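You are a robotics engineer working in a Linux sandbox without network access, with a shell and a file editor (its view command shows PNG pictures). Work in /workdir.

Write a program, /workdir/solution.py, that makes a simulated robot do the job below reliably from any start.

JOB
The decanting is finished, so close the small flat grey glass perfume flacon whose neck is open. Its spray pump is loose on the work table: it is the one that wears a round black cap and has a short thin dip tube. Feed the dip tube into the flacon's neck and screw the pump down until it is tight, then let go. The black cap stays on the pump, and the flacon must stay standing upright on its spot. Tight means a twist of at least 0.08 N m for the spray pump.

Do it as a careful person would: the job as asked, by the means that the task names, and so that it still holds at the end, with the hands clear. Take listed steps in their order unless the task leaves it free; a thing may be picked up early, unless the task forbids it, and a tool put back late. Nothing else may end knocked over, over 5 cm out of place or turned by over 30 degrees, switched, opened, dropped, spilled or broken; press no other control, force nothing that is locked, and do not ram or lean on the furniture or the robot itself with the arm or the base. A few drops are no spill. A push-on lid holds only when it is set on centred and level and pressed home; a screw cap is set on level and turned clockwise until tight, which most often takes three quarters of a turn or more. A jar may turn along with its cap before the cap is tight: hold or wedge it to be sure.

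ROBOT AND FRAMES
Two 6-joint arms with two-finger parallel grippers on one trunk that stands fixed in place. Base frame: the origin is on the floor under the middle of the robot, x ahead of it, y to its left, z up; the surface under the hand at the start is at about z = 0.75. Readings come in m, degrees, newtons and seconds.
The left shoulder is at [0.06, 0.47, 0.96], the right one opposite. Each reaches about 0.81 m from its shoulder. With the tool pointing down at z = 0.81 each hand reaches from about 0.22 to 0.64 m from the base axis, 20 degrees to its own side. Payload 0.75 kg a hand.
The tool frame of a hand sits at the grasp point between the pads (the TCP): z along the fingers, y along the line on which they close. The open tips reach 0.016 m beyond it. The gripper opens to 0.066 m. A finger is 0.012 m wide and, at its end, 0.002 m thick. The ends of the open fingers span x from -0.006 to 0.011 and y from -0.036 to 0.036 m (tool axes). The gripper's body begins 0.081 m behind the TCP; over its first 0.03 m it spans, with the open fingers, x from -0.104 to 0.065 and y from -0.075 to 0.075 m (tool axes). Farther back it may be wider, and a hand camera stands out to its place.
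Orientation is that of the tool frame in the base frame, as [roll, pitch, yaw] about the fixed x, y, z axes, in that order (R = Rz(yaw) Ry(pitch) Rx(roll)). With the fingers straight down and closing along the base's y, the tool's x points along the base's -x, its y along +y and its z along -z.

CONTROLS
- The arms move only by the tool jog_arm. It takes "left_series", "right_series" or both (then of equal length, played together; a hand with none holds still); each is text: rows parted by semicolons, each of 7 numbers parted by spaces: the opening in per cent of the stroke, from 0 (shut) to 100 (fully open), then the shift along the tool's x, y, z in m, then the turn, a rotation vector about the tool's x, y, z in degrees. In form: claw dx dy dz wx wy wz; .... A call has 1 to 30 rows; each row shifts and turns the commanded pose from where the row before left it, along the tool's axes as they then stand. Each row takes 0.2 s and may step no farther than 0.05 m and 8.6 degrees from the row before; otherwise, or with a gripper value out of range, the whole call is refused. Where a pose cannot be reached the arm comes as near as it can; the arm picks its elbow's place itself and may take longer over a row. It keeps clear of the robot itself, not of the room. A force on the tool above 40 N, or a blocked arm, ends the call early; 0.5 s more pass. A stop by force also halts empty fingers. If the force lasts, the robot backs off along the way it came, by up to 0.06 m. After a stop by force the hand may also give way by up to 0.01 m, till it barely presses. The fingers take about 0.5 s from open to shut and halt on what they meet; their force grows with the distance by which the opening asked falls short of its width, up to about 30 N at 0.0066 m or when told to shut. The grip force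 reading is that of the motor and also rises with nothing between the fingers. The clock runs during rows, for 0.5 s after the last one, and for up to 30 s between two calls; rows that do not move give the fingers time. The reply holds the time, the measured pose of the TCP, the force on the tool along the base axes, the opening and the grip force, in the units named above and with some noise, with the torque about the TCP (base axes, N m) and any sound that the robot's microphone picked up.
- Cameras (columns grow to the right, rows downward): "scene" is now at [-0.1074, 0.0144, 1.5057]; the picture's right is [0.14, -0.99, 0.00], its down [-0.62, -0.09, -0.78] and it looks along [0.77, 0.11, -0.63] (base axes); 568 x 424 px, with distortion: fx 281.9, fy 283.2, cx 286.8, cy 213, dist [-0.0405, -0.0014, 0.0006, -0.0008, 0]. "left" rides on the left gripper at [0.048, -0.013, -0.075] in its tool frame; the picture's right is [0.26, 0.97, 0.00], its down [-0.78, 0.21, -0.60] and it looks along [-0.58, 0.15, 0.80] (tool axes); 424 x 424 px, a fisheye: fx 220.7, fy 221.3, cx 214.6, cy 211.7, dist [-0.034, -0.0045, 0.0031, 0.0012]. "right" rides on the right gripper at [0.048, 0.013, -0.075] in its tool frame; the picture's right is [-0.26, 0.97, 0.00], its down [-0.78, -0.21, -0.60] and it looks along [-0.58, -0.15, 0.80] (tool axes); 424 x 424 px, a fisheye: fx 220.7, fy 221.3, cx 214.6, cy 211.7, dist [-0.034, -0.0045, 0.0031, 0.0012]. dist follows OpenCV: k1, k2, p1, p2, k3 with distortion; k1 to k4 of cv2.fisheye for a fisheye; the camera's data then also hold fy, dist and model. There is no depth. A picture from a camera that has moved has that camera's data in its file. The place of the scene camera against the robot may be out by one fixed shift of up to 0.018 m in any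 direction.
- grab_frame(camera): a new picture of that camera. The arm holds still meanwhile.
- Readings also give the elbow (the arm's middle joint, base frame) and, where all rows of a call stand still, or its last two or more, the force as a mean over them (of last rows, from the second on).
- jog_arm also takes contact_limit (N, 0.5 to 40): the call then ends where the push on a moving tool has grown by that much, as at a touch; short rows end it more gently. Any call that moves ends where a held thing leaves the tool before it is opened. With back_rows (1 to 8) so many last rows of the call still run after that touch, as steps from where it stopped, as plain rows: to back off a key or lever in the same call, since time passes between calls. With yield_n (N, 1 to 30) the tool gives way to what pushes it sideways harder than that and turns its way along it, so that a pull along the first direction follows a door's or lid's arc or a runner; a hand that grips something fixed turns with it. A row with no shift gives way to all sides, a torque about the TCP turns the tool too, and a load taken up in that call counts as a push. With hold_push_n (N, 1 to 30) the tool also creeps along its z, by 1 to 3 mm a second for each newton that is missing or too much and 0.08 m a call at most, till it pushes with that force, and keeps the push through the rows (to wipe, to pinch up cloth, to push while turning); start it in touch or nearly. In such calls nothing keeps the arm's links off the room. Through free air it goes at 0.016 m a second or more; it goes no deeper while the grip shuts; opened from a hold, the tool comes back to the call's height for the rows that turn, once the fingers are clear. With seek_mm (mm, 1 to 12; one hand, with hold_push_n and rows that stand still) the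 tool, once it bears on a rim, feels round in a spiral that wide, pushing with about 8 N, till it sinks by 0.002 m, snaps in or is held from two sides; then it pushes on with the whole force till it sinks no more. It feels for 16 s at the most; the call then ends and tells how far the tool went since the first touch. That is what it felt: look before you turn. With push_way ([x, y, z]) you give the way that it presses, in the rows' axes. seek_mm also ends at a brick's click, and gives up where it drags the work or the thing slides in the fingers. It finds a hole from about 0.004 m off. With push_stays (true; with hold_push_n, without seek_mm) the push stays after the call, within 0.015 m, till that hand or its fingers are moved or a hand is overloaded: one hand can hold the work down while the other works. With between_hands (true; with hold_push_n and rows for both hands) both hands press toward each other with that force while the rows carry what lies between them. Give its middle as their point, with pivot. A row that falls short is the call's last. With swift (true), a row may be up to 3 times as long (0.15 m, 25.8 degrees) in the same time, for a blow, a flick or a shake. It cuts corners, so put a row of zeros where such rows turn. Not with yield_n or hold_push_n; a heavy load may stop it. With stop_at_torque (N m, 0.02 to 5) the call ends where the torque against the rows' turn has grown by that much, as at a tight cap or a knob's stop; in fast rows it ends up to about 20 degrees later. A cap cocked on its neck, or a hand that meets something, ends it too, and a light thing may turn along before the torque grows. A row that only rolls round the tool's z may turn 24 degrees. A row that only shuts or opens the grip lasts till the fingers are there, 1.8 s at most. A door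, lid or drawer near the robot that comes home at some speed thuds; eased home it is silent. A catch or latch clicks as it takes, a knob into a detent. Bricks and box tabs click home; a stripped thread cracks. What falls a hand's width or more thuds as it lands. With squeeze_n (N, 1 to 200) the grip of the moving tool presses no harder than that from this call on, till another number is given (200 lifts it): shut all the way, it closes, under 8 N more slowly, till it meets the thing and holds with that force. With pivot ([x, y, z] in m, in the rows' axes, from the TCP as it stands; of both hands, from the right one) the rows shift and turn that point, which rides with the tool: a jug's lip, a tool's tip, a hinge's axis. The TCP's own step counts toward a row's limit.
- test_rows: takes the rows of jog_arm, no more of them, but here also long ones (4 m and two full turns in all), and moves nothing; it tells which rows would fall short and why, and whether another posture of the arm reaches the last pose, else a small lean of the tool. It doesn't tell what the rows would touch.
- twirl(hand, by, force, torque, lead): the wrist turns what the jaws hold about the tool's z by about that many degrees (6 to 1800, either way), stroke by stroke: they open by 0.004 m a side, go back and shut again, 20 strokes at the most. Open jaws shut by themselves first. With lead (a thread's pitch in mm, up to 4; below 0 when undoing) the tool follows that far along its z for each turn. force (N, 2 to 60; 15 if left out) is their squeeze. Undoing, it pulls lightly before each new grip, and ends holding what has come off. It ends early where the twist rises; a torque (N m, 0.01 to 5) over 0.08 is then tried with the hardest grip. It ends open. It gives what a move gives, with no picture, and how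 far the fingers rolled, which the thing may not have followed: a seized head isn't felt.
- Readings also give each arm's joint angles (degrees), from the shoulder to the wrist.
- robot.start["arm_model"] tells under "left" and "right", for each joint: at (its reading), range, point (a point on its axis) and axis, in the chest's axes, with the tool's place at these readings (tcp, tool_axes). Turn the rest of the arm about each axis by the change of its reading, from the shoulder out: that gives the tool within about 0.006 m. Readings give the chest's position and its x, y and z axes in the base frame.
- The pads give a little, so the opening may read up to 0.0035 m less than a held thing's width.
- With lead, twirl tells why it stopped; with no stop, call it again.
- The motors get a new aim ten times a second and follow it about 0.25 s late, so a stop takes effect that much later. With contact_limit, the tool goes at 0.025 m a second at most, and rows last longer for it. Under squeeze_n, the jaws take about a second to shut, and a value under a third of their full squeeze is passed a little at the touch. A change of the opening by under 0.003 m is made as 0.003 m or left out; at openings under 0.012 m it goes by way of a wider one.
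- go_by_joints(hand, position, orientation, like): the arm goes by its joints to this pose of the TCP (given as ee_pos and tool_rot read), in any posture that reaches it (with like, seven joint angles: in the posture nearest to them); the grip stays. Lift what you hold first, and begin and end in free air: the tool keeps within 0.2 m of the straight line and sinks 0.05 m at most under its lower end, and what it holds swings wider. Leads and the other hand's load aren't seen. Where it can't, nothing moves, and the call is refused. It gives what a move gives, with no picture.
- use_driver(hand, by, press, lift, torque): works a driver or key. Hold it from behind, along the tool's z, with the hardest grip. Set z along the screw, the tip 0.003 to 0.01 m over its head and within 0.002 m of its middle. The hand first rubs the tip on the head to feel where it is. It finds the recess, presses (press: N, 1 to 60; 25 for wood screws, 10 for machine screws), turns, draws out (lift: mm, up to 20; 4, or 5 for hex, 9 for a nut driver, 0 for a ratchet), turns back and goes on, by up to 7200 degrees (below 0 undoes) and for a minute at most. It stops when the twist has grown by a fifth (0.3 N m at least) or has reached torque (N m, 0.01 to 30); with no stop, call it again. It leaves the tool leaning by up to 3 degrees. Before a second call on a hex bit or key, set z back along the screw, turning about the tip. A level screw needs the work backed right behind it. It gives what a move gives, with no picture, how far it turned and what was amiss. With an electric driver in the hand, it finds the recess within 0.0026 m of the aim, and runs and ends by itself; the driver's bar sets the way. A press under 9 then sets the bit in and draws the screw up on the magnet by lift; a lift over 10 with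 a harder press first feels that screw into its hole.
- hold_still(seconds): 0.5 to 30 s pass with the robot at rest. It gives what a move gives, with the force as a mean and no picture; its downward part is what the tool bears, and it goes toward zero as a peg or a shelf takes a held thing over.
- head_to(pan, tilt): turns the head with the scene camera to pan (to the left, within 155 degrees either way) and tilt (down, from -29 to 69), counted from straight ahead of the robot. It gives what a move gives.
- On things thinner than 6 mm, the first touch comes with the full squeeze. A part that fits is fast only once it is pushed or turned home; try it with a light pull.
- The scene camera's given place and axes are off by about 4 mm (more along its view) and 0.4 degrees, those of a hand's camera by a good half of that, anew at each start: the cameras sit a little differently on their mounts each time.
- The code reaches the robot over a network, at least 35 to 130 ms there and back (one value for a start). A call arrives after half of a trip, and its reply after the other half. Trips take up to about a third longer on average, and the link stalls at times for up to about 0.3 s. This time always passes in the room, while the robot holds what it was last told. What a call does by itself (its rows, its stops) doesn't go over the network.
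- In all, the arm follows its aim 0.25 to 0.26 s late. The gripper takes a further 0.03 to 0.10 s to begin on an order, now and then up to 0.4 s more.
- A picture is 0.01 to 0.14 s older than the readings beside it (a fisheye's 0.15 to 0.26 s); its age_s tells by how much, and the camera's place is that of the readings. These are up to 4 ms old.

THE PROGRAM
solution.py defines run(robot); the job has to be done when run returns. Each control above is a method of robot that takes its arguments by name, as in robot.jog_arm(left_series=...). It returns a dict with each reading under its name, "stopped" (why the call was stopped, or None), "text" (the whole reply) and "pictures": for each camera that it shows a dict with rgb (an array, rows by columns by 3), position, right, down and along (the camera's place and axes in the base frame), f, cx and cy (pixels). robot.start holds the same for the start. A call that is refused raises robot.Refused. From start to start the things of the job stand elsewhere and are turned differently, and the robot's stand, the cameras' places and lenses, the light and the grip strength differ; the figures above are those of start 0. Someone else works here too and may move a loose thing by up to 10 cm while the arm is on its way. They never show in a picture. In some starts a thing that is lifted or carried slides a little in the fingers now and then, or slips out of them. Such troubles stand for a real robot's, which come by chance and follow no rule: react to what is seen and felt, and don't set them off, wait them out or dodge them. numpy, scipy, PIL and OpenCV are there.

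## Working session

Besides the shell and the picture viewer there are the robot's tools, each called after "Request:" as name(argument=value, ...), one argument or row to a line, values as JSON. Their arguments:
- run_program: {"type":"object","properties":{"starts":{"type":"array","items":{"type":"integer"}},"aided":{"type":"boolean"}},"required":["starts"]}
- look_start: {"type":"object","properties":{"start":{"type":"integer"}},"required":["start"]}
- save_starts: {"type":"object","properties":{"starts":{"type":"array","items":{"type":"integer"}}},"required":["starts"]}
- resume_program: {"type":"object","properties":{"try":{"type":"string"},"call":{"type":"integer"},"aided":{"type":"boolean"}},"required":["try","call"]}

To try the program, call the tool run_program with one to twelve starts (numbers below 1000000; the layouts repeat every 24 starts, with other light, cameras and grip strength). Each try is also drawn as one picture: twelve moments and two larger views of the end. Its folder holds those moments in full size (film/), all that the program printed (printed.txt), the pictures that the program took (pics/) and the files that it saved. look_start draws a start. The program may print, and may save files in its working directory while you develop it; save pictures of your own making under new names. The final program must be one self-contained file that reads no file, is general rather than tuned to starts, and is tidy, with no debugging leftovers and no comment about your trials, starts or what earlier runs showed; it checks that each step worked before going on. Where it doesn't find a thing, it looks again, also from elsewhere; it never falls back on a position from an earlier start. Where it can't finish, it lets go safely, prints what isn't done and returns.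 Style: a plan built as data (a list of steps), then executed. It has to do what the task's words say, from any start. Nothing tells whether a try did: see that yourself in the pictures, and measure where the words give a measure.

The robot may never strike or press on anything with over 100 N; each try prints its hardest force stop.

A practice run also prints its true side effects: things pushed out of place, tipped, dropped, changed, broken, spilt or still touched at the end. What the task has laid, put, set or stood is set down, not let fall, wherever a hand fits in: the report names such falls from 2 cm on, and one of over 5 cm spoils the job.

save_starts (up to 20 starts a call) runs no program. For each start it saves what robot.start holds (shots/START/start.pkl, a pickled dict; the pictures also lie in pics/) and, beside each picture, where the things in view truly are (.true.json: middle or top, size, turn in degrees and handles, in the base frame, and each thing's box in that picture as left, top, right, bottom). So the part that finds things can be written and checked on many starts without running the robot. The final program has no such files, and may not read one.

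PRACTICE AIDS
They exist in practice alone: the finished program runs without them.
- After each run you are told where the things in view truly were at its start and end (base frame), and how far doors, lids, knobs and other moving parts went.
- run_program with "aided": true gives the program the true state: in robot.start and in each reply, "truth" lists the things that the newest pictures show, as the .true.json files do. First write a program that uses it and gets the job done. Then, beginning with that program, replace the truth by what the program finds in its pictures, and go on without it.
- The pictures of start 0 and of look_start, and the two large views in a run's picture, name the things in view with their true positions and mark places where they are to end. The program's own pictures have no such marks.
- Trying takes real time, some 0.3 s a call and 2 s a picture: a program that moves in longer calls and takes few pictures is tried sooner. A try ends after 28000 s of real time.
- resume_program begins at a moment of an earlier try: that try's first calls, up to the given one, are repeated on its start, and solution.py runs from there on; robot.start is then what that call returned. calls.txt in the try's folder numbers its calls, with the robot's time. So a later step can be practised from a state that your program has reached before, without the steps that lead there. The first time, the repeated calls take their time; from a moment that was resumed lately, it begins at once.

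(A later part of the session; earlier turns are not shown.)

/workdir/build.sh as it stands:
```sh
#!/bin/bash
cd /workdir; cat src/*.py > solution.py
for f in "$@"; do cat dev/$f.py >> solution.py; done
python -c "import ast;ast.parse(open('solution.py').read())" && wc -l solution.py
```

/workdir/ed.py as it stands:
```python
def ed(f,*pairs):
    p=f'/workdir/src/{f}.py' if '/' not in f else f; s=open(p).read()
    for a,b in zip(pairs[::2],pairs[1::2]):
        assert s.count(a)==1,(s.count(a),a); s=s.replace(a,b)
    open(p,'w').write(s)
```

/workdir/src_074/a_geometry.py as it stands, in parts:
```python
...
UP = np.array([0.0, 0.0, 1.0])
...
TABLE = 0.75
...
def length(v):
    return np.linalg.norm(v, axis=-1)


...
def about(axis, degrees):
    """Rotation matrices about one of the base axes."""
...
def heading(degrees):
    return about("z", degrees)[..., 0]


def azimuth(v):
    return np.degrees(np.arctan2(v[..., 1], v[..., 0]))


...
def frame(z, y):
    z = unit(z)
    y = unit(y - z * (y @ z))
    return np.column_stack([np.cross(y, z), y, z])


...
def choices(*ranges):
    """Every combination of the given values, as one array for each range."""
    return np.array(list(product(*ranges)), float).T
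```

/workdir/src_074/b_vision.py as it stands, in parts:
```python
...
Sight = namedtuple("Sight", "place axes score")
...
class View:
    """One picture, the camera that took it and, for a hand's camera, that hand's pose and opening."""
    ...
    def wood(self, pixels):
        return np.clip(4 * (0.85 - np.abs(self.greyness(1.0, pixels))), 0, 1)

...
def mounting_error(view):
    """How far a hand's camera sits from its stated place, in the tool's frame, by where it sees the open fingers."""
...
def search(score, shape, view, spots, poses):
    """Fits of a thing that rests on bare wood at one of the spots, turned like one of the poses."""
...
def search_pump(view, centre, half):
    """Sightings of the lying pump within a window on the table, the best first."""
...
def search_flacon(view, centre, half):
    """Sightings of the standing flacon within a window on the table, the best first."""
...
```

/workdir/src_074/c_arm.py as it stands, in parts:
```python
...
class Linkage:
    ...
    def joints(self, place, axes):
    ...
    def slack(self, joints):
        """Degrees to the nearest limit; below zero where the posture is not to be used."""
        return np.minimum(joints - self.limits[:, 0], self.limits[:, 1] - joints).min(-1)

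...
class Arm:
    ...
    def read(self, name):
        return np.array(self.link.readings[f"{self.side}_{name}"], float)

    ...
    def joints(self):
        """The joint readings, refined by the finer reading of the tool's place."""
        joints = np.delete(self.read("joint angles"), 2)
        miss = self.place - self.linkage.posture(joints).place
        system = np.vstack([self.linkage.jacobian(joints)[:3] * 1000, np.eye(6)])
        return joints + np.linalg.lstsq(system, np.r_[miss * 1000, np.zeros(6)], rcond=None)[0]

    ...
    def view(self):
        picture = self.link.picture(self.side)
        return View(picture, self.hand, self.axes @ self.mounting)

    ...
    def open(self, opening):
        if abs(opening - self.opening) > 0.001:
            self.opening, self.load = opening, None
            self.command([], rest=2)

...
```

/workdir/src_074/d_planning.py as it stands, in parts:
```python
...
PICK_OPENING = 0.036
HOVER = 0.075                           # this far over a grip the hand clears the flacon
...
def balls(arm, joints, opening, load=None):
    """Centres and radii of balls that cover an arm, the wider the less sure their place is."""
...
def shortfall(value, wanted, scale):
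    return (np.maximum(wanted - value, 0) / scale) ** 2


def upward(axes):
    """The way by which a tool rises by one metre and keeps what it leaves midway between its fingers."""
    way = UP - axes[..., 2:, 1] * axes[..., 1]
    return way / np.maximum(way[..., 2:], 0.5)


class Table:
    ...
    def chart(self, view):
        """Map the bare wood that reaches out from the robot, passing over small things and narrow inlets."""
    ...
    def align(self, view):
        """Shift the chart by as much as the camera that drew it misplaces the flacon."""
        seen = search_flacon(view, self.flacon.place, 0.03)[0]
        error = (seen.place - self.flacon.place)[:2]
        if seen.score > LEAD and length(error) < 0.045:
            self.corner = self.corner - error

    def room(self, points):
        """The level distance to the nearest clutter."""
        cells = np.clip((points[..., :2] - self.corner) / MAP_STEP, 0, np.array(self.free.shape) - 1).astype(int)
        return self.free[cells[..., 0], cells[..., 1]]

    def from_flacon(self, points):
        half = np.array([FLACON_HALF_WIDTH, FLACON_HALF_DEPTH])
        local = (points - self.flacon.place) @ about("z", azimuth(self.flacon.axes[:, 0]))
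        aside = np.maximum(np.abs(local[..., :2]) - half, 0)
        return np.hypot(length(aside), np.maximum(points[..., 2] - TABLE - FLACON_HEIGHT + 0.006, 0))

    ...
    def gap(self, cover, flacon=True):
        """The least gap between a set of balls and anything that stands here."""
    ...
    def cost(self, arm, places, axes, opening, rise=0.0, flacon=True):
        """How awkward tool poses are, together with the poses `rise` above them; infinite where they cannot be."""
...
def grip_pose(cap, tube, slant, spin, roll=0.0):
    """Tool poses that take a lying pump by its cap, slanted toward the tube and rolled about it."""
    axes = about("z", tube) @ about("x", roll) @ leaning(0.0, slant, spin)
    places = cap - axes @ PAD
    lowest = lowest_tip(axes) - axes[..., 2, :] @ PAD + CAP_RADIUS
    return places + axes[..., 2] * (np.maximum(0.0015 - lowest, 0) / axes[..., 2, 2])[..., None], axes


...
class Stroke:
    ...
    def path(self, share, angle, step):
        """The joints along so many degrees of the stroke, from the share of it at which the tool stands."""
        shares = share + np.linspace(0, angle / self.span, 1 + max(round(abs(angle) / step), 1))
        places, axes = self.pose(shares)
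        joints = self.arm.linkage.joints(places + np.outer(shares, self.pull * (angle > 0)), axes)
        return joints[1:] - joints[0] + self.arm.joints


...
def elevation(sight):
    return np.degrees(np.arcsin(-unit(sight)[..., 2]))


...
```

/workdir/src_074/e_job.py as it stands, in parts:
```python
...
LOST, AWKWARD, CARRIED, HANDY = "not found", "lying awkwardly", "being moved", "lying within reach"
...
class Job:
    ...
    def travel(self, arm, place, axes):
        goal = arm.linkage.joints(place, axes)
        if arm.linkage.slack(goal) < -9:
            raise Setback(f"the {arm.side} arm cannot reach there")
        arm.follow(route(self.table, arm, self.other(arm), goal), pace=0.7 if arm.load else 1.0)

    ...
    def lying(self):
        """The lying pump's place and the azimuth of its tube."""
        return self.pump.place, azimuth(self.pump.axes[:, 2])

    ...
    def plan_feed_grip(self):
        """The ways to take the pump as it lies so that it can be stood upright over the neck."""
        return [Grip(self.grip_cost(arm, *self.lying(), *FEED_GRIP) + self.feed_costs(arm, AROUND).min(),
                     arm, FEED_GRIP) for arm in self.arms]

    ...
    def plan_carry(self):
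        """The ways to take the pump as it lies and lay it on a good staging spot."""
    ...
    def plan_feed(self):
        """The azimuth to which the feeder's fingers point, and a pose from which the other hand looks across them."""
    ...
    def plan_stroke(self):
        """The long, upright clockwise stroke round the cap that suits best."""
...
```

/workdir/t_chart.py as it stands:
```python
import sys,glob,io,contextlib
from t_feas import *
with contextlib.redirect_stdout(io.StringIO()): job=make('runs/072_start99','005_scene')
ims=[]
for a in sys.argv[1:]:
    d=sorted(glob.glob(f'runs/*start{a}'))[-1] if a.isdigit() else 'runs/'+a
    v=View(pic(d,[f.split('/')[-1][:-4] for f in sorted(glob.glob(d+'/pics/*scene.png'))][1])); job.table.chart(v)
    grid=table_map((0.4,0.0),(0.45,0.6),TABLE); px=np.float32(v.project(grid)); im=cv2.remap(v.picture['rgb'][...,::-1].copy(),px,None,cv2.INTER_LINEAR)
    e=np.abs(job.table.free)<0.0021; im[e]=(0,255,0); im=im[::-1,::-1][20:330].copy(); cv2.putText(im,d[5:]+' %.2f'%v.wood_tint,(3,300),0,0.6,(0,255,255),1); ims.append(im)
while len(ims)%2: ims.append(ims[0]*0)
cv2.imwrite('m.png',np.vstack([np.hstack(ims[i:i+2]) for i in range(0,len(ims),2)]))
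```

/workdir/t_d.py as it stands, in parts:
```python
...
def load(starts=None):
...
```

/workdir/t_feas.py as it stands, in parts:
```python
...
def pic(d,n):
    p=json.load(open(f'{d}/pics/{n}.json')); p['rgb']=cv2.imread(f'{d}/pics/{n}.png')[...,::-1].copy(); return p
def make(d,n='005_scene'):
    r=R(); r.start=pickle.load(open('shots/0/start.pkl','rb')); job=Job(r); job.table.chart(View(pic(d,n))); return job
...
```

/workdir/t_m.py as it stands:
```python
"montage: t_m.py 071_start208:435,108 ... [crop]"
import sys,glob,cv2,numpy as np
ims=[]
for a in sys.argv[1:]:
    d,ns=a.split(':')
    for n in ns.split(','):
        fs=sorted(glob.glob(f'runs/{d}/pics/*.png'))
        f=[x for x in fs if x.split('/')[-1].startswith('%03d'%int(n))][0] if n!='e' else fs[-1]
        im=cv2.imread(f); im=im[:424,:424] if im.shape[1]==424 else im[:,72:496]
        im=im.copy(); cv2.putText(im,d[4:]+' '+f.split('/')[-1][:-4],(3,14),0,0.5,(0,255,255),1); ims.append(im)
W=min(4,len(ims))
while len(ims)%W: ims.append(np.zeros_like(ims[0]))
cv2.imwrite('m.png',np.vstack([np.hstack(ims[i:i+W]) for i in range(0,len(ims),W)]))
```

```bash
cd /workdir && export OMP_NUM_THREADS=1 && ls runs/075_start243/pics/*.png | head -12 | xargs -n1 basename | tr '\n' ' '; head -12 runs/075_start243/calls.txt | cut -c1-200; cat runs/075_start243/pics/005_scene.json | head -c 600; python t_chart.py 075_start243 073_start99; cp m.png m1.png; python t_m.py 075_start243:5,7,12
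```

```text
000_left.png 000_right.png 000_scene.png 005_scene.png 007_left.png 011_scene.png 013_left.png 017_scene.png 019_left.png 023_scene.png 025_left.png 029_scene.png 1 2.6 s jog_arm
2 5.4 s jog_arm
3 6.6 s head_to
4 6.7 s grab_frame
5 10.2 s jog_arm
6 10.2 s grab_frame
7 15.6 s jog_arm
8 16.8 s head_to
9 16.8 s grab_frame
10 20.6 s jog_arm
11 20.6 s grab_frame
12 26.4 s jog_arm
{"position": [-0.12, -0.0001, 1.4844], "right": [-0.0012, -1.0, 0.0], "down": [-0.7875, 0.001, -0.6163], "along": [0.6163, -0.0007, -0.7875], "f": 286.2, "cx": 286.8, "cy": 213.0, "fy": 287.6, "dist": [-0.0405, -0.0014, 0.0006, -0.0008, 0], "model": "radial", "age_s": 0.043}Traceback (most recent call last):
  File "/workdir/t_m.py", line 8, in <module>
    f=[x for x in fs if x.split('/')[-1].startswith('%03d'%int(n))][0] if n!='e' else fs[-1]
      ~~~~~~~~~~~~~~~~~~~~~~~~~~~~~~~~~~~~~~~~~~~~~~~~~~~~~~~~~~~~~^^^
IndexError: list index out of range
```

View /workdir/m1.png

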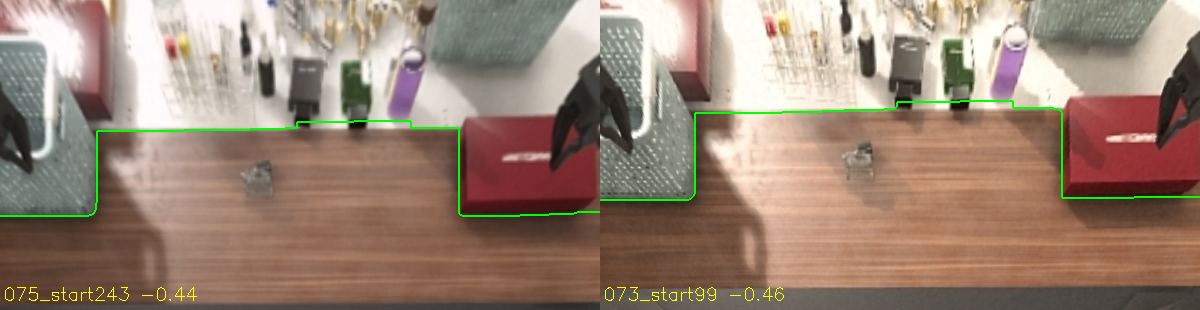

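```bash
cd /workdir && export OMP_NUM_THREADS=1 && cat > t_rep.py <<'E'
from t_feas import *
import glob,io,contextlib
def hview(d,n,mount=0,op=0.066):
    p=pic(d,n); sg=-1 if 'left' in n else 1
    C=np.column_stack([[-0.26*sg,0.97,0],[-0.78,-0.21*sg,-0.60],[-0.58,-0.15*sg,0.80]]); u,_,v=np.linalg.svd(C); C=u@v
    A=np.column_stack([p[k] for k in ('right','down','along')])@C.T; u,_,v=np.linalg.svd(A); A=u@v
    place=np.array(p['position'])-A@[0.048,0.013*sg,-0.075]
    return View(p,(place,A,op),A@(mount*np.ones(3)))
if __name__=='__main__':
  d='runs/075_start243'; job=make(d); m=mounting_error(hview(d,'000_left')); print('mount',m*1e3)
  for sc,h in (('005_scene','007_left'),('011_scene','013_left'),('017_scene','019_left')):
    v0=View(pic(d,sc)); job.table.chart(v0); v=hview(d,h,m); below=np.r_[v.eye[:2],TABLE]; half=1.2*(v.eye[2]-TABLE)
    F=job.table.flacon=search_flacon(v,below,half)[0]; c=job.table.corner.copy(); job.table.align(v0); P=job.pump=search_pump(v,below,half)[0]
    print('flacon',F.place*1e3,azimuth(F.axes[:,0]),F.score,'pump',P.place*1e3,job.lying()[1],P.score,'shift',(job.table.corner-c)*1e3,'edge',1e3*(0.5+job.table.room(np.array([0.5,0.06]))),'eye',v.eye*1e3)
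    grips=choices(range(-50,41,5),(0,180),range(-24,25,8))
    for arm in job.arms:
        places,axes=grip_pose(*job.lying(),*grips); G=[];S_=[];GF=[]
        for hh in (0,HOVER/2,HOVER):
            q=arm.linkage.joints(places+hh*upward(axes),axes); cov=balls(arm,q,PICK_OPENING); S_.append(arm.linkage.slack(q)); G.append(job.table.gap(cov,False)); GF.append((job.table.from_flacon(cov[0])-cov[1]).min(-1))
        S_,G,GF=(np.min(x,0) for x in (S_,G,GF)); k=np.argsort(-np.where(S_>0,np.minimum(G,GF),-1))[:4]
        for i in k: print('  ',arm.side,grips[:,i],'slack %.0f clutter %.1f flacon %.1f'%(S_[i],G[i]*1e3,GF[i]*1e3))
E
python t_rep.py; python t_m.py 075_start243:5,7,13,19
```

```text
mount [-2.   0.1  2.5]
flacon [433.6  72.5 802. ] 89.46999528623518 0.6983258918238182 pump [473.4  68.5 761. ] 108.32201585163095 1.249451939132996 shift [ 1.1 -7.7] edge 556.0 eye [378.5 123.7 953.7]
   left [-25.   0.  16.] slack 15 clutter -3.6 flacon -3.4
   left [-25. 180.  16.] slack 15 clutter -3.6 flacon -4.0
   left [-30.   0.  16.] slack 17 clutter 2.4 flacon -4.5
   left [-30. 180.  16.] slack 17 clutter 2.4 flacon -5.2
   right [ 40.   0. -16.] slack 3 clutter 17.5 flacon -4.1
   right [ 35.   0. -16.] slack 2 clutter 18.6 flacon -4.4
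   right [ 40.   0. -24.] slack 8 clutter 15.3 flacon -4.6
   right [ 40. 180. -16.] slack 2 clutter 13.8 flacon -4.8
flacon [433.1  72.4 802. ] 90.15867549618666 0.7070309856596092 pump [472.8  68.3 761. ] 108.1777955890264 1.2511549667633517 shift [ 0.3 -7.7] edge 556.0 eye [378.9 120.1 955.4]
   left [-25.   0.  16.] slack 15 clutter -1.6 flacon -3.5
   left [-25. 180.  16.] slack 15 clutter -1.6 flacon -4.1
   left [-30.   0.  16.] slack 17 clutter 4.4 flacon -4.5
   left [-30. 180.  16.] slack 17 clutter 4.4 flacon -5.2
   right [ 40.   0. -16.] slack 3 clutter 17.5 flacon -4.1
   right [ 35.   0. -16.] slack 3 clutter 18.6 flacon -4.4
   right [ 40.   0. -24.] slack 8 clutter 15.3 flacon -4.6
   right [ 40. 180. -16.] slack 3 clutter 13.8 flacon -4.8
flacon [433.2  72.8 802. ] 89.1428736386046 0.67069743356357 pump [472.9  68.6 761. ] 108.18959453684228 1.2308353144241917 shift [-0.1 -6.7] edge 554.0 eye [374.  120.6 955.5]
   left [-25.   0.  16.] slack 15 clutter -3.6 flacon -3.5
   left [-25. 180.  16.] slack 15 clutter -3.6 flacon -4.1
   left [-30.   0.  16.] slack 17 clutter 2.4 flacon -4.6
   left [-30. 180.  16.] slack 17 clutter -1.6 flacon -5.3
   right [ 40.   0. -16.] slack 3 clutter 17.5 flacon -4.1
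   right [ 35.   0. -16.] slack 3 clutter 18.6 flacon -4.4
   right [ 40.   0. -24.] slack 8 clutter 15.3 flacon -4.6
   right [ 40. 180. -16.] slack 3 clutter 13.8 flacon -4.8
```

View /workdir/m.png

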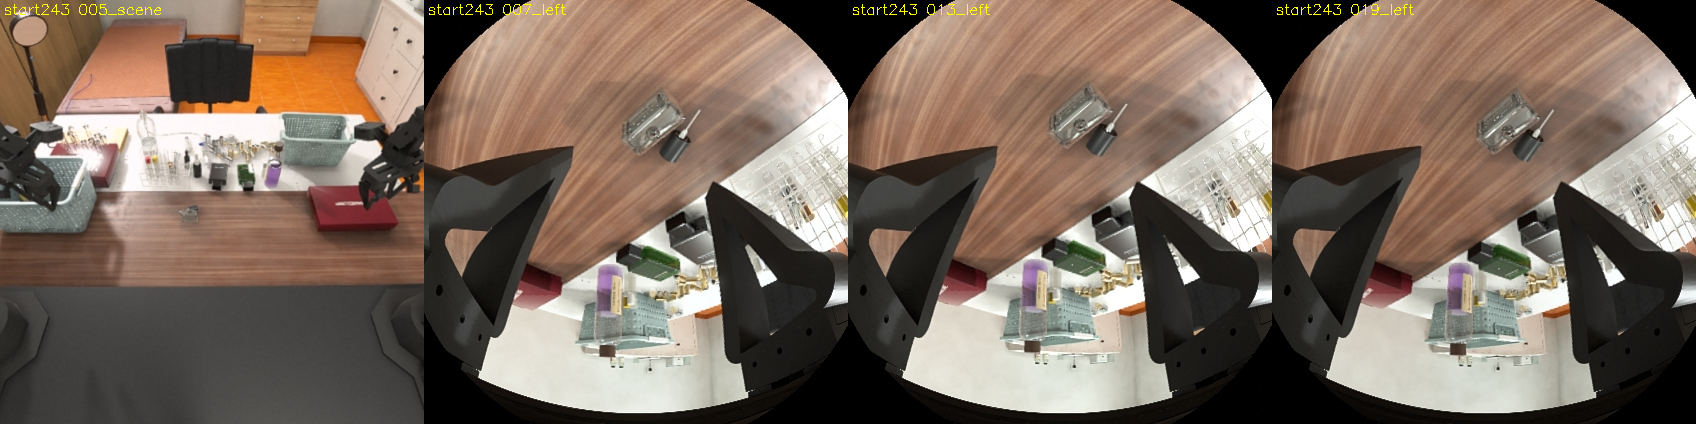

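```bash
cd /workdir && export OMP_NUM_THREADS=1 && python - <<'E'
from ed import ed
ed('d_planning','''PICK_OPENING = 0.036
''','''PICK_OPENING, SNUG_OPENING = 0.036, 0.029
GRAZE = 0.004                           # a finger may push the flacon aside by this much
''','''            slack, gap = arm.linkage.slack(joints), self.gap(balls(arm, joints, opening), flacon)
''','''            slack, cover = arm.linkage.slack(joints), balls(arm, joints, opening)
            clutter = self.gap(cover, flacon=False)
            gap = np.minimum(clutter, self.gap_to_flacon(cover)) if flacon else clutter
''','''np.where((slack > 0) & (gap > -0.003), here, np.inf))''','''np.where((slack > 0) & (np.minimum(clutter, gap + GRAZE) > -0.003), here, np.inf))''')
E
grep -n "\.gap(\|gap_to_cap\|from_flacon" src/*.py
```

```text
src/d_planning.py:88:    def from_flacon(self, points):
src/d_planning.py:94:    def gap_to_cap(self, cover):
src/d_planning.py:108:            gaps.append(self.from_flacon(centres))
src/d_planning.py:117:            clutter = self.gap(cover, flacon=False)
src/d_planning.py:249:        gaps = np.array([table.gap(cover), gap_between(cover, others), lowest, table.gap_to_cap(cover)])
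src/e_job.py:214:            costs += shortfall(self.table.from_flacon(point), 0.07, 0.02)
src/e_job.py:243:            roomy = self.table.gap(balls(arm, arm.linkage.joints(place, axes), FULL_OPENING)) > 0.02
```

```bash
cd /workdir && export OMP_NUM_THREADS=1 && cp src_074/d_planning.py src/ && python - <<'E'
from ed import ed
ed('d_planning','''PICK_OPENING = 0.036
''','''PICK_OPENING, SNUG_OPENING = 0.036, 0.029
''')
ed('e_job','''self.table.cost(arm, places, axes, PICK_OPENING, HOVER)''','''self.table.cost(arm, places, axes, SNUG_OPENING, HOVER)''',
'''        arm.open(PICK_OPENING)
        for height, within, doubt in ((0.06, 0.003, 0.004), (0.03, 0.002, 0.003), (0.014, 0.0015, 0.002)):
            place, axes = grip_pose(*self.lying(), *grip)
''','''        tight = self.table.from_flacon(self.pump.place) < 0.045
        for height, within, doubt in ((0.06, 0.003, 0.004), (0.03, 0.002, 0.003), (0.014, 0.0015, 0.002)):
            place, axes = grip_pose(*self.lying(), *grip)
            arm.open(SNUG_OPENING if tight and height < 0.03 else PICK_OPENING)
''',
'''        self.surveys = 0
''','''        self.surveys = 0
        self.eyes = []                  # the places from which a hand has looked at the table
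''',
'''        """A picture of a target, taken by an empty hand from about this distance and elevation."""''',
'''        """A picture of a target, taken by an empty hand from a fresh place at about this distance and elevation."""''',
'''                     + shortfall(places[:, 2], TABLE + 0.11, 0.005)
''','''                     + shortfall(places[:, 2], TABLE + 0.11, 0.005)
                     + sum(shortfall(length(target - sights - eye), 0.12, 0.06) for eye in self.eyes[-4:])
''',
'''        self.travel(arm, place, axes)
        return arm.view()
''','''        self.travel(arm, place, axes)
        self.eyes.append(place + axes @ arm.camera)
        return arm.view()
''',
'LOST, AWKWARD, CARRIED, HANDY = "not found", "lying awkwardly"','LOST, AWKWARD, CARRIED, HANDY = "still loose", "lying awkwardly"')
E
./build.sh; cat > t_rep2.py <<'E'
from t_rep import *
import os
for d in sorted(glob.glob('runs/0[4-7]*')):
    s=int(d.split('start')[1])
    if s%24 not in (3,): continue
    fs=sorted(f.split('/')[-1][:-4] for f in glob.glob(d+'/pics/*.png')); fs=[f for f in fs if not f.startswith('000')]
    if len(fs)<2 or 'scene' not in fs[0] or 'scene' in fs[1]: continue
    job=make(d,fs[0]); m=mounting_error(hview(d,'000_'+fs[1][4:]))
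    v0=View(pic(d,fs[0])); v=hview(d,fs[1],m); below=np.r_[v.eye[:2],TABLE]; half=1.2*(v.eye[2]-TABLE)
    F=job.table.flacon=search_flacon(v,below,half)[0]; job.table.align(v0); P=job.pump=search_pump(v,below,half)[0]
    print(d,'flacon',F.place[:2]*1e3,'%.0f'%azimuth(F.axes[:,0]),'pump',P.place[:2]*1e3,'%.0f'%job.lying()[1],'edge %.0f'%(1e3*(0.5+job.table.room(np.array([0.5,0.06])))))
    for dx in (0,-0.003,-0.006):
      job.pump=P._replace(place=P.place+[dx,0,0]); plans=job.plan_carry(); out=[]
      for arm in job.arms:
        c,_,g=min((p for p in plans if p.arm is arm),key=lambda p:p.cost)
        places,axes=grip_pose(*job.lying(),*g); G=[];S_=[];GF=[]
        for hh in (0,HOVER/2,HOVER):
            q=arm.linkage.joints(places+hh*upward(axes),axes); cov=balls(arm,q,SNUG_OPENING); S_.append(arm.linkage.slack(q)); G.append(job.table.gap(cov,False)); GF.append((job.table.from_flacon(cov[0])-cov[1]).min(-1))
        out.append('%s %5.1f %s slack %.0f clutter %.1f flacon %.1f'%(arm.side,c,np.array(g),min(S_),min(G)*1e3,min(GF)*1e3))
      print('    ',dx,' | '.join(out))
E
python t_rep2.py
```

```text
1776 solution.py
runs/048_start27 flacon [432.2  74.7] 88 pump [471.7  68.1] 108 edge 554
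     0 left  28.6 [-25.   0.  16.] slack 15 clutter -1.6 flacon -0.4 | right  37.4 [ 40. 180. -16.] slack 3 clutter 13.8 flacon -2.6
     -0.003 left   inf [-50.   0. -24.] slack 4 clutter -7.9 flacon -15.0 | right  47.8 [ 40.   0. -16.] slack 4 clutter 18.6 flacon -3.0
     -0.006 left   inf [-50.   0. -24.] slack 4 clutter -7.9 flacon -12.4 | right   inf [-50.   0. -24.] slack -35 clutter 5.3 flacon 30.9
runs/054_start51 flacon [432.7  72.9] 90 pump [472.1  67.7] 108 edge 562
     0 left  18.6 [-20.   0.  16.] slack 10 clutter 2.4 flacon 0.6 | right  39.3 [ 40. 180. -16.] slack 3 clutter 13.8 flacon -3.0
     -0.003 left  27.5 [-15.   0.  16.] slack 3 clutter 2.4 flacon -1.4 | right   inf [-50.   0. -24.] slack -35 clutter 5.4 flacon 28.5
     -0.006 left   inf [-50.   0. -24.] slack 4 clutter -7.9 flacon -12.6 | right   inf [-50.   0. -24.] slack -35 clutter 5.3 flacon 30.5Traceback (most recent call last):
  File "/workdir/t_rep2.py", line 8, in <module>
    job=make(d,fs[0]); m=mounting_error(hview(d,'000_'+fs[1][4:]))
                                        ~~~~~^^^^^^^^^^^^^^^^^^^^
  File "/workdir/t_rep.py", line 4, in hview
    p=pic(d,n); sg=-1 if 'left' in n else 1
  File "/workdir/t_feas.py", line 8, in pic
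    p=json.load(open(f'{d}/pics/{n}.json')); p['rgb']=cv2.imread(f'{d}/pics/{n}.png')[...,::-1].copy(); return p
                ~~~~^^^^^^^^^^^^^^^^^^^^^^
FileNotFoundError: [Errno 2] No such file or directory: 'runs/057_start51/pics/000_left.json'
```

```bash
cd /workdir && export OMP_NUM_THREADS=1 && python - <<'E'
from ed import ed
ed('d_planning','''PICK_OPENING, SNUG_OPENING = 0.036, 0.029
''','''PICK_OPENING, SNUG_OPENING = 0.036, 0.029
NUDGE = 0.005                           # where there is no other way, a finger may ease the flacon aside this far
''','''            slack, gap = arm.linkage.slack(joints), self.gap(balls(arm, joints, opening), flacon)
''','''            slack, cover = arm.linkage.slack(joints), balls(arm, joints, opening)
            fixed, loose = self.gap_to_clutter(cover), self.gap_to_flacon(cover) if flacon else 1.0
            gap, possible = np.minimum(fixed, loose), (slack > 0) & (np.minimum(fixed, loose + NUDGE) > -0.003)
''','''np.where((slack > 0) & (gap > -0.003), here, np.inf))''','''np.where(possible, here, np.inf))''',
'''    def gap(self, cover, flacon=True):
        """The least gap between a set of balls and anything that stands here."""
''','''    def gap_to_flacon(self, cover):
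        centres, radii = cover
        return (self.from_flacon(centres) - radii).min(-1) if self.flacon else 1.0

    def gap_to_clutter(self, cover):
        """The least gap between a set of balls and the table, the deck or what stands round the bare wood."""
''','''        if flacon and self.flacon:
            gaps.append(self.from_flacon(centres))
        return (np.min(gaps, 0) - radii).min(-1)
''','''        return (np.min(gaps, 0) - radii).min(-1)

    def gap(self, cover):
        return np.minimum(self.gap_to_clutter(cover), self.gap_to_flacon(cover))
''')
E
./build.sh; sed -i "s/job.table.gap(cov,False)/job.table.gap_to_clutter(cov)/; s/    if len(fs)<2 or/    if not os.path.exists(d+'\/pics\/000_left.json') or len(fs)<2 or/" t_rep2.py; python t_rep2.py
```

```text
1784 solution.py
runs/048_start27 flacon [432.2  74.7] 88 pump [471.7  68.1] 108 edge 554
     0 left  28.6 [-25.   0.  16.] slack 15 clutter -1.6 flacon -0.4 | right  37.4 [ 40. 180. -16.] slack 3 clutter 13.8 flacon -2.6
     -0.003 left  38.4 [-25.   0.  16.] slack 16 clutter 2.4 flacon -3.4 | right  43.3 [ 40. 180. -16.] slack 3 clutter 13.8 flacon -3.6
     -0.006 left  50.6 [-20.   0.  16.] slack 13 clutter 2.4 flacon -5.3 | right  49.9 [ 40. 180. -16.] slack 4 clutter 13.8 flacon -4.6
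runs/054_start51 flacon [432.7  72.9] 90 pump [472.1  67.7] 108 edge 562
     0 left  18.6 [-20.   0.  16.] slack 10 clutter 2.4 flacon 0.6 | right  39.3 [ 40. 180. -16.] slack 3 clutter 13.8 flacon -3.0
     -0.003 left  27.5 [-15.   0.  16.] slack 3 clutter 2.4 flacon -1.4 | right  46.9 [ 40. 180. -24.] slack 8 clutter 14.4 flacon -3.6
     -0.006 left  44.5 [-15.   0.  16.] slack 5 clutter 6.4 flacon -4.4 | right  57.5 [ 40. 180. -16.] slack 4 clutter 13.8 flacon -5.7
runs/058_start51 flacon [432.5  72.6] 90 pump [472.3  67.5] 108 edge 560
     0 left  21.3 [-25.   0.  16.] slack 15 clutter 4.4 flacon 0.0 | right  38.2 [ 40. 180. -16.] slack 3 clutter 13.8 flacon -2.8
     -0.003 left  25.8 [-15.   0.  16.] slack 3 clutter 2.4 flacon -1.1 | right  46.1 [ 40. 180. -16.] slack 3 clutter 13.8 flacon -3.9
     -0.006 left  42.2 [-15.   0.  16.] slack 5 clutter 6.0 flacon -4.1 | right  55.5 [ 40. 180. -16.] slack 4 clutter 13.8 flacon -5.4
runs/059_start51 flacon [433.1  72.3] 90 pump [472.9  66.7] 108 edge 562
     0 left  17.3 [-20.   0.  16.] slack 10 clutter 2.4 flacon 1.0 | right  38.4 [ 40. 180. -16.] slack 3 clutter 13.8 flacon -2.8
     -0.003 left  25.9 [-15.   0.  16.] slack 3 clutter 2.4 flacon -1.1 | right  44.2 [ 40. 180. -16.] slack 3 clutter 13.8 flacon -3.6
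     -0.006 left  42.4 [-15.   0.  16.] slack 4 clutter 6.4 flacon -4.1 | right  53.0 [ 40. 180. -16.] slack 4 clutter 13.8 flacon -5.0
runs/069_start75 flacon [433.3  72.1] 90 pump [472.5  66.6] 108 edge 552
     0 left  29.5 [-30.   0.  16.] slack 17 clutter -1.6 flacon -1.7 | right  39.9 [ 40. 180. -16.] slack 3 clutter 13.8 flacon -3.1
     -0.003 left  46.9 [-30.   0.  16.] slack 17 clutter 2.4 flacon -4.7 | right  46.6 [ 40. 180. -16.] slack 4 clutter 13.8 flacon -4.0
     -0.006 left  60.4 [-25.   0.  16.] slack 16 clutter 2.4 flacon -6.6 | right  56.0 [ 40. 180. -16.] slack 4 clutter 13.8 flacon -5.5
runs/072_start99 flacon [434.4  68.9] 88 pump [473.7  65.4] 108 edge 560
     0 left  28.6 [-25.   0.  16.] slack 14 clutter -1.6 flacon -0.5 | right  39.5 [ 40. 180. -16.] slack 3 clutter 13.8 flacon -2.8
     -0.003 left  32.8 [-20.   0.  16.] slack 10 clutter 2.4 flacon -2.4 | right  48.0 [ 40.   0. -16.] slack 4 clutter 18.6 flacon -3.0
     -0.006 left  44.7 [-15.   0.  16.] slack 3 clutter -1.6 flacon -4.5 | right  55.9 [ 40.   0. -16.] slack 5 clutter 18.6 flacon -4.2
runs/073_start99 flacon [434.2  69.3] 89 pump [473.9  66. ] 108 edge 562
     0 left  22.3 [-25.   0.  16.] slack 15 clutter 4.4 flacon -0.2 | right  37.7 [ 40. 180. -16.] slack 3 clutter 13.8 flacon -2.6
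     -0.003 left  29.7 [-15.   0.  16.] slack 2 clutter -1.6 flacon -1.2 | right  47.7 [ 40.   0. -16.] slack 4 clutter 18.6 flacon -2.9
     -0.006 left  42.8 [-15.   0.  16.] slack 3 clutter 2.4 flacon -4.2 | right  54.9 [ 40.   0. -16.] slack 4 clutter 18.6 flacon -4.0
runs/075_start243 flacon [433.6  72.5] 89 pump [473.4  68.5] 108 edge 556
     0 left  26.7 [-30.   0.  16.] slack 17 clutter 2.4 flacon -1.1 | right  37.5 [ 40. 180. -16.] slack 2 clutter 13.8 flacon -2.6
     -0.003 left  36.4 [-25.   0.  16.] slack 15 clutter 2.4 flacon -3.0 | right  47.0 [ 40. 180. -24.] slack 7 clutter 14.4 flacon -3.6
     -0.006 left  48.6 [-20.   0.  16.] slack 12 clutter 2.4 flacon -5.0 | right  53.8 [ 40.   0. -16.] slack 4 clutter 18.6 flacon -3.8
```

```bash
cd /workdir && nproc && export OMP_NUM_THREADS=1 && cat > t_mc.py <<'E'
from t_rep import *
from multiprocessing import Pool
import os
def truth(s):
    out={}
    for f in ('scene','left','right'):
        T=json.load(open(f'shots/{s}/pics/000_{f}.true.json')); T=T if isinstance(T,list) else T['things']
        for t in T:
            if t['name']=='small perfume flacon': out['F']=t
            if t['name']=='round flacon cap': out['C']=t
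    return out
def lay(s):
    for d in sorted(glob.glob('runs/0[5-7]*'))[::-1]:
        if int(d.split('start')[1])%24==s and os.path.exists(d+'/debug.txt'):
            t=open(d+'/debug.txt').read()
            import re
            C=re.search(r'C\[(.*?)\] y(\S+) t90',t); F=re.search(r'F\[(.*?)\] y(\S+)',t); f=re.findall(r'search flacon (\S+)/\S+ \[(.*?)\]',t)
            sc=[x.split('/')[-1][:-4] for x in sorted(glob.glob(d+'/pics/*scene.png'))]
            if C and F and len(sc)>1 and 'find the pump' in t: return d,sc[1],np.array(C[1].split(),float)/1e3,float(C[2]),np.array(F[1].split(),float)/1e3,float(F[2]),np.array(f[0][1].split(),float)/1e3
def one(a):
    s,k,moved=a; d,sc,C,cy,F,fy,head=lay(s); job=make(d,sc); r=np.random.default_rng(1000*s+k+500*moved)
    e=np.r_[r.uniform(-0.014,0.014,2),0]; job.table.corner=job.table.corner+(F+e-head)[:2]+r.uniform(-0.005,0.005,2)
    job.table.flacon=Sight(np.r_[(F+e)[:2],0.802],about('z',fy),1); tube=cy-90
    if moved:
        while 1:
            P=C+heading(r.uniform(0,360))*r.uniform(0.03,0.1); tube=r.uniform(0,360)
            pts=np.array([P+e+u*heading(tube) for u in (-0.014,0,0.02,0.047)])
            if job.table.from_flacon(pts).min()>0.02 and job.table.room(pts).min()>0.0: break
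        C=P
    job.pump=Sight(np.r_[(C+e)[:2]+r.uniform(-0.004,0.004,2),0.761],frame(heading(tube),UP),1)
    best=[]; S.cheapest=lambda c,w:(best.append(np.min(c)),np.unravel_index(np.argmin(c),np.shape(c)))[1]
    g=min(p.cost for p in job.plan_feed_grip()); c=min(p.cost for p in job.plan_carry()) if g>=8 else g
    fs=[]
    if not moved:
        for arm in job.arms:
            job.arm=arm; job.feeds=[]; job.plan_feed(); fs.append(best[-1])
        job.plan_stroke(); st=best[-1]
    else: fs=[0,0]; st=0
    return s,moved,c,min(fs),st,*(job.pump.place[:2]-job.table.flacon.place[:2]),tube,job.table.room(job.pump.place),job.pump.place[0]
if __name__=='__main__':
    N=int(sys.argv[1]); M=int(sys.argv[2])
    with Pool(os.cpu_count()) as p: R=np.array(p.map(one,[(s,k,m) for s in range(24) for m,n in ((0,N),(1,M)) for k in range(n)],1))
    pickle.dump(R,open('mc.pkl','wb'))
    for s in range(24):
        a=R[(R[:,0]==s)&(R[:,1]==0)]; b=R[(R[:,0]==s)&(R[:,1]==1)]
        print(s,'pick',np.sort(a[:,2]).round(0)[[0,len(a)//2,-2,-1]],'feed %.0f stroke %.0f'%(a[:,3].max(),a[:,4].max()),'moved',np.sort(b[:,2]).round(0))
    np.set_printoptions(precision=3); print(R[~np.isfinite(R[:,2])][:,[0,1,5,6,7,8,9]])
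E
time timeout 570 python t_mc.py 6 6
```

```text
2
0 pick [3. 5. 5. 6.] feed 2 stroke 4 moved [0. 1. 2. 2. 5. 5.]
1 pick [0. 1. 1. 1.] feed 2 stroke 0 moved [0. 0. 1. 2. 6. 6.]
2 pick [0. 1. 1. 1.] feed 2 stroke 0 moved [0. 0. 1. 1. 1. 1.]
3 pick [16. 23. 23. 24.] feed 2 stroke 1 moved [ 0.  0.  0.  3.  9. 19.]
4 pick [1. 1. 1. 1.] feed 2 stroke 3 moved [0. 1. 2. 3. 5. 5.]
5 pick [2. 3. 3. 3.] feed 3 stroke 0 moved [0. 1. 1. 1. 1. 2.]
6 pick [3. 4. 4. 4.] feed 2 stroke 4 moved [0. 1. 1. 1. 3. 3.]
7 pick [3. 3. 3. 4.] feed 8 stroke 5 moved [2. 2. 4. 4. 5. 8.]
8 pick [1. 1. 1. 1.] feed 2 stroke 0 moved [0. 1. 1. 2. 4. 5.]
9 pick [0. 1. 1. 1.] feed 2 stroke 0 moved [0. 0. 0. 1. 1. 2.]
10 pick [1. 1. 1. 1.] feed 3 stroke 2 moved [0. 0. 0. 0. 1. 2.]
11 pick [1. 1. 1. 1.] feed 2 stroke 0 moved [0. 0. 0. 1. 2. 2.]
12 pick [1. 1. 1. 1.] feed 3 stroke 0 moved [ 0.  0.  0.  1.  1. 17.]
13 pick [1. 1. 1. 1.] feed 3 stroke 0 moved [0. 0. 1. 2. 2. 2.]
14 pick [2. 3. 3. 3.] feed 2 stroke 2 moved [1. 2. 2. 3. 6. 8.]
15 pick [1. 1. 1. 1.] feed 2 stroke 0 moved [0. 0. 1. 1. 1. 2.]
16 pick [0. 0. 0. 0.] feed 4 stroke 5 moved [0. 0. 0. 0. 1. 1.]
17 pick [1. 1. 2. 2.] feed 2 stroke 0 moved [0. 0. 1. 2. 2. 5.]
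18 pick [1. 2. 2. 2.] feed 2 stroke 3 moved [0. 0. 2. 2. 2. 4.]
19 pick [1. 1. 1. 1.] feed 3 stroke 0 moved [0. 0. 1. 1. 1. 1.]
20 pick [1. 1. 2. 2.] feed 7 stroke 1 moved [1. 1. 2. 2. 3. 4.]
21 pick [0. 1. 1. 1.] feed 2 stroke 0 moved [0. 0. 0. 1. 1. 5.]
22 pick [0. 1. 1. 1.] feed 2 stroke 0 moved [0. 0. 1. 1. 1. 2.]
23 pick [0. 0. 0. 0.] feed 6 stroke 8 moved [0. 0. 0. 0. 1. 1.]
[]
real	2m21.690s
user	4m36.161s
sys	0m4.435s
```

```bash
cd /workdir && ./build.sh aid
```

```text
1933 solution.py
```

Request:
run_program(
  starts=[243,99,75,51,246],
  aided=true,
)

```text
start 243: the program ran to its end; ended at 474 s after 331 calls; force stops 0; side effects: none; picture: runs/076_start243/film.png
truly, at the start (base frame, m): small perfume flacon middle [0.439, 0.066, 0.776], turned -93.0 degrees; test tube middle [0.603, 0.217, 0.832], turned 90.0 degrees; slim glass vial middle [0.63, 0.396, 0.819], turned 88.0 degrees; slim glass vial middle [0.631, 0.414, 0.819], turned 88.0 degrees; test tube middle [0.602, 0.192, 0.832], turned 90.0 degrees; large storage basket middle [0.476, 0.532, 0.83], turned 89.0 degrees; slim glass vial middle [0.633, 0.433, 0.819], turned 88.0 degrees; test tube middle [0.6, 0.167, 0.832], turned 90.0 degrees; slim glass vial middle [0.635, 0.452, 0.819], turned 88.0 degrees; white wiping cloth middle [0.475, 0.47, 0.754], its own corners [[0.538, 0.413, 0.754], [0.521, 0.542, 0.754], [0.412, 0.527, 0.754], [0.43, 0.398, 0.755]], 100% lying open; toner cap middle [0.601, -0.214, 0.918], turned 178.0 degrees; slim glass vial middle [0.637, 0.471, 0.819], turned 88.0 degrees; test tube middle [0.598, 0.142, 0.832], turned 90.0 degrees; sample cap middle [0.45, 0.57, 0.818], turned 90.0 degrees; slim glass vial middle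 [0.636, 0.49, 0.819], turned 88.0 degrees; sample cap middle [0.515, 0.575, 0.818], turned 90.0 degrees
truly, at the end (base frame, m): small perfume flacon middle [0.436, 0.068, 0.776], turned -94.0 degrees; lettered box lid middle [0.472, -0.454, 0.778], turned 91.0 degrees; large storage basket middle [0.476, 0.532, 0.83], turned 89.0 degrees; flat gift box middle [0.472, -0.454, 0.77], turned 91.0 degrees; toner cap middle [0.601, -0.214, 0.918], turned 178.0 degrees; sample cap middle [0.49, 0.6, 0.818], turned 90.0 degrees; round flacon cap middle [0.436, 0.068, 0.809], turned 7.0 degrees; test tube middle [0.603, 0.217, 0.832], turned 90.0 degrees; test tube middle [0.602, 0.192, 0.832], turned 90.0 degrees; slim glass vial middle [0.63, 0.396, 0.819], turned 88.0 degrees; toner bottle middle [0.601, -0.214, 0.835], turned 178.0 degrees; slim glass vial middle [0.631, 0.414, 0.819], turned 88.0 degrees; slim glass vial middle [0.633, 0.433, 0.819], turned 88.0 degrees; test tube middle [0.6, 0.167, 0.832], turned 90.0 degrees; slim glass vial middle [0.635, 0.452, 0.819], turned 88.0 degrees; test tube middle [0.598, 0.142, 0.832], turned 90.0 degrees
done: the pump is tight on the flacon

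start 99: the program ran to its end; ended at 402 s after 283 calls; force stops 0; side effects: none; picture: runs/076_start99/film.png
truly, at the start (base frame, m): small perfume flacon middle [0.439, 0.066, 0.776], turned -93.0 degrees; toner cap middle [0.601, -0.214, 0.918], turned 178.0 degrees; test tube middle [0.602, 0.192, 0.832], turned 90.0 degrees; test tube middle [0.603, 0.217, 0.832], turned 90.0 degrees; test tube middle [0.6, 0.167, 0.832], turned 90.0 degrees; test tube middle [0.598, 0.142, 0.832], turned 90.0 degrees; test tube middle [0.596, 0.117, 0.832], turned 90.0 degrees; round flacon cap middle [0.481, 0.058, 0.76], turned -164.0 degrees; toner bottle middle [0.601, -0.214, 0.835], turned 178.0 degrees; flacon cap middle [0.579, -0.129, 0.764], turned 93.0 degrees; flacon cap middle [0.583, -0.021, 0.764], turned 84.0 degrees; sample cap middle [0.633, -0.189, 0.815], turned 90.0 degrees; test tube rack middle [0.613, 0.154, 0.786], turned 86.0 degrees; white-capped sample tube middle [0.633, -0.189, 0.781], turned 90.0 degrees; green perfume flacon middle [0.631, -0.126, 0.764], turned 93.0 degrees; dropper cap middle [0.646, 0.05, 0.806], turned 125.0 degrees
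truly, at the end (base frame, m): small perfume flacon middle [0.433, 0.068, 0.776], turned -88.0 degrees; lettered box lid middle [0.472, -0.454, 0.778], turned 91.0 degrees; large storage basket middle [0.476, 0.532, 0.83], turned 89.0 degrees; flat gift box middle [0.472, -0.454, 0.77], turned 91.0 degrees; toner cap middle [0.601, -0.214, 0.918], turned 178.0 degrees; sample cap middle [0.49, 0.6, 0.818], turned 90.0 degrees; round flacon cap middle [0.433, 0.068, 0.809], turned 7.0 degrees; test tube middle [0.603, 0.217, 0.832], turned 90.0 degrees; slim glass vial middle [0.63, 0.396, 0.819], turned 88.0 degrees; test tube middle [0.602, 0.192, 0.832], turned 90.0 degrees; toner bottle middle [0.601, -0.214, 0.835], turned 178.0 degrees; slim glass vial middle [0.631, 0.415, 0.819], turned 88.0 degrees; slim glass vial middle [0.633, 0.433, 0.819], turned 88.0 degrees; test tube middle [0.6, 0.167, 0.832], turned 90.0 degrees; slim glass vial middle [0.635, 0.452, 0.819], turned 88.0 degrees; slim glass vial middle [0.637, 0.471, 0.819], turned 88.0 degrees
done: the pump is tight on the flacon

start 75: the program ran to its end; ended at 604 s after 435 calls; force stops 0; side effects: none; picture: runs/076_start75/film.png
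truly, at the start (base frame, m): small perfume flacon middle [0.439, 0.066, 0.776], turned -93.0 degrees; test tube middle [0.603, 0.217, 0.832], turned 90.0 degrees; test tube middle [0.602, 0.192, 0.832], turned 90.0 degrees; test tube middle [0.6, 0.167, 0.832], turned 90.0 degrees; test tube middle [0.598, 0.142, 0.832], turned 90.0 degrees; test tube middle [0.596, 0.117, 0.832], turned 90.0 degrees; spray pump middle [0.474, 0.082, 0.76], turned -164.0 degrees; round flacon cap middle [0.481, 0.058, 0.76], turned -164.0 degrees; test tube rack middle [0.613, 0.154, 0.786], turned 86.0 degrees; white wiping cloth middle [0.475, 0.47, 0.754], its own corners [[0.538, 0.413, 0.754], [0.521, 0.542, 0.754], [0.412, 0.527, 0.754], [0.43, 0.398, 0.755]], 100% lying open; slim glass vial middle [0.63, 0.396, 0.819], turned 88.0 degrees; slim glass vial middle [0.631, 0.414, 0.819], turned 88.0 degrees; dropper cap middle [0.646, 0.049, 0.806], turned 125.0 degrees; large storage basket middle [0.476, 0.532, 0.83], turned 89.0 degrees; dropper cap middle [0.666, 0.084, 0.804], turned 120.0 degrees; slim glass vial middle [0.633, 0.433, 0.819], turned 88.0 degrees
truly, at the end (base frame, m): small perfume flacon middle [0.436, 0.077, 0.776], turned -92.0 degrees; lettered box lid middle [0.472, -0.454, 0.778], turned 91.0 degrees; large storage basket middle [0.476, 0.532, 0.83], turned 89.0 degrees; flat gift box middle [0.472, -0.454, 0.77], turned 91.0 degrees; toner cap middle [0.601, -0.214, 0.918], turned 178.0 degrees; sample cap middle [0.49, 0.6, 0.818], turned 90.0 degrees; round flacon cap middle [0.436, 0.077, 0.809], turned 23.0 degrees; test tube middle [0.603, 0.217, 0.832], turned 90.0 degrees; test tube middle [0.602, 0.192, 0.832], turned 90.0 degrees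; slim glass vial middle [0.63, 0.396, 0.819], turned 88.0 degrees; toner bottle middle [0.601, -0.214, 0.835], turned 178.0 degrees; slim glass vial middle [0.631, 0.414, 0.819], turned 88.0 degrees; slim glass vial middle [0.633, 0.433, 0.819], turned 88.0 degrees; test tube middle [0.6, 0.167, 0.832], turned 90.0 degrees; slim glass vial middle [0.635, 0.452, 0.819], turned 88.0 degrees; slim glass vial middle [0.637, 0.471, 0.819], turned 88.0 degrees
done: the pump is tight on the flacon

start 51: the program ran to its end; ended at 575 s after 265 calls; force stops 0; side effects: none; picture: runs/076_start51/film.png
truly, at the start (base frame, m): small perfume flacon middle [0.439, 0.066, 0.776], turned -93.0 degrees; toner cap middle [0.601, -0.214, 0.918], turned 178.0 degrees; round flacon cap middle [0.481, 0.058, 0.76], turned -164.0 degrees; flacon cap middle [0.583, -0.021, 0.764], turned 84.0 degrees; flacon cap middle [0.579, -0.129, 0.764], turned 93.0 degrees; toner bottle middle [0.601, -0.214, 0.835], turned 178.0 degrees; test tube middle [0.596, 0.117, 0.832], turned 90.0 degrees; test tube middle [0.603, 0.217, 0.832], turned 90.0 degrees; sample cap middle [0.633, -0.189, 0.815], turned 90.0 degrees; test tube middle [0.602, 0.192, 0.832], turned 90.0 degrees; test tube middle [0.6, 0.167, 0.832], turned 90.0 degrees; dropper cap middle [0.646, 0.05, 0.806], turned 125.0 degrees; test tube middle [0.598, 0.142, 0.832], turned 90.0 degrees; green perfume flacon middle [0.631, -0.126, 0.764], turned 93.0 degrees; black perfume flacon middle [0.636, -0.027, 0.764], turned 84.0 degrees; white-capped sample tube middle [0.633, -0.189, 0.781], turned 90.0 degrees
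truly, at the end (base frame, m): small perfume flacon middle [0.442, 0.083, 0.776], turned -78.0 degrees; lettered box lid middle [0.472, -0.454, 0.778], turned 91.0 degrees; large storage basket middle [0.476, 0.532, 0.83], turned 89.0 degrees; flat gift box middle [0.472, -0.454, 0.77], turned 91.0 degrees; toner cap middle [0.601, -0.214, 0.918], turned 178.0 degrees; toner bottle middle [0.601, -0.214, 0.835], turned 178.0 degrees; test tube middle [0.603, 0.217, 0.832], turned 90.0 degrees; slim glass vial middle [0.63, 0.396, 0.819], turned 88.0 degrees; test tube middle [0.602, 0.192, 0.832], turned 90.0 degrees; slim glass vial middle [0.631, 0.415, 0.819], turned 88.0 degrees; test tube middle [0.6, 0.167, 0.832], turned 90.0 degrees; test tube middle [0.598, 0.142, 0.832], turned 90.0 degrees; test tube middle [0.596, 0.117, 0.832], turned 90.0 degrees; spray pump middle [0.47, 0.077, 0.76], turned -2.0 degrees; red-capped sample vial middle [0.632, 0.215, 0.796], turned 98.0 degrees
truly, parts that move: silver button slides from 0 (shut) to 3 (open) mm: -0 at the start, -0 to -0 on the way, -0 at the end
not done: the pump is still loose

start 246: the program ran to its end; ended at 443 s after 326 calls; force stops 0; side effects: none; picture: runs/076_start246/film.png
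truly, at the start (base frame, m): small perfume flacon middle [0.457, 0.043, 0.776], turned -78.0 degrees; round flacon cap middle [0.495, 0.095, 0.76], turned 66.0 degrees; test tube middle [0.596, 0.117, 0.832], turned 90.0 degrees; test tube middle [0.598, 0.142, 0.832], turned 90.0 degrees; test tube middle [0.6, 0.167, 0.832], turned 90.0 degrees; test tube middle [0.602, 0.192, 0.832], turned 90.0 degrees; test tube middle [0.603, 0.217, 0.832], turned 90.0 degrees; toner cap middle [0.601, -0.214, 0.918], turned 178.0 degrees; test tube rack middle [0.613, 0.154, 0.786], turned 86.0 degrees; dropper cap middle [0.646, 0.049, 0.806], turned 125.0 degrees; dropper cap middle [0.666, 0.084, 0.804], turned 120.0 degrees; flacon cap middle [0.583, -0.021, 0.764], turned 84.0 degrees; toner bottle middle [0.601, -0.214, 0.835], turned 178.0 degrees; flacon cap middle [0.579, -0.129, 0.764], turned 93.0 degrees; dropper bottle middle [0.646, 0.049, 0.785], turned 125.0 degrees; dropper bottle middle [0.666, 0.084, 0.783], turned 120.0 degrees
truly, at the end (base frame, m): small perfume flacon middle [0.464, 0.036, 0.776], turned -77.0 degrees; lettered box lid middle [0.472, -0.454, 0.778], turned 91.0 degrees; large storage basket middle [0.476, 0.532, 0.83], turned 89.0 degrees; flat gift box middle [0.472, -0.454, 0.77], turned 91.0 degrees; toner cap middle [0.601, -0.214, 0.918], turned 178.0 degrees; test tube middle [0.603, 0.217, 0.832], turned 90.0 degrees; slim glass vial middle [0.63, 0.396, 0.819], turned 88.0 degrees; toner bottle middle [0.601, -0.214, 0.835], turned 178.0 degrees; test tube middle [0.602, 0.192, 0.832], turned 90.0 degrees; slim glass vial middle [0.631, 0.414, 0.819], turned 88.0 degrees; slim glass vial middle [0.633, 0.433, 0.819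], turned 88.0 degrees; slim glass vial middle [0.635, 0.452, 0.819], turned 88.0 degrees; test tube middle [0.6, 0.167, 0.832], turned 90.0 degrees; slim glass vial middle [0.637, 0.471, 0.819], turned 88.0 degrees; slim glass vial middle [0.636, 0.49, 0.819], turned 88.0 degrees; test tube middle [0.598, 0.142, 0.832], turned 90.0 degrees
done: the pump is tight on the flacon
```

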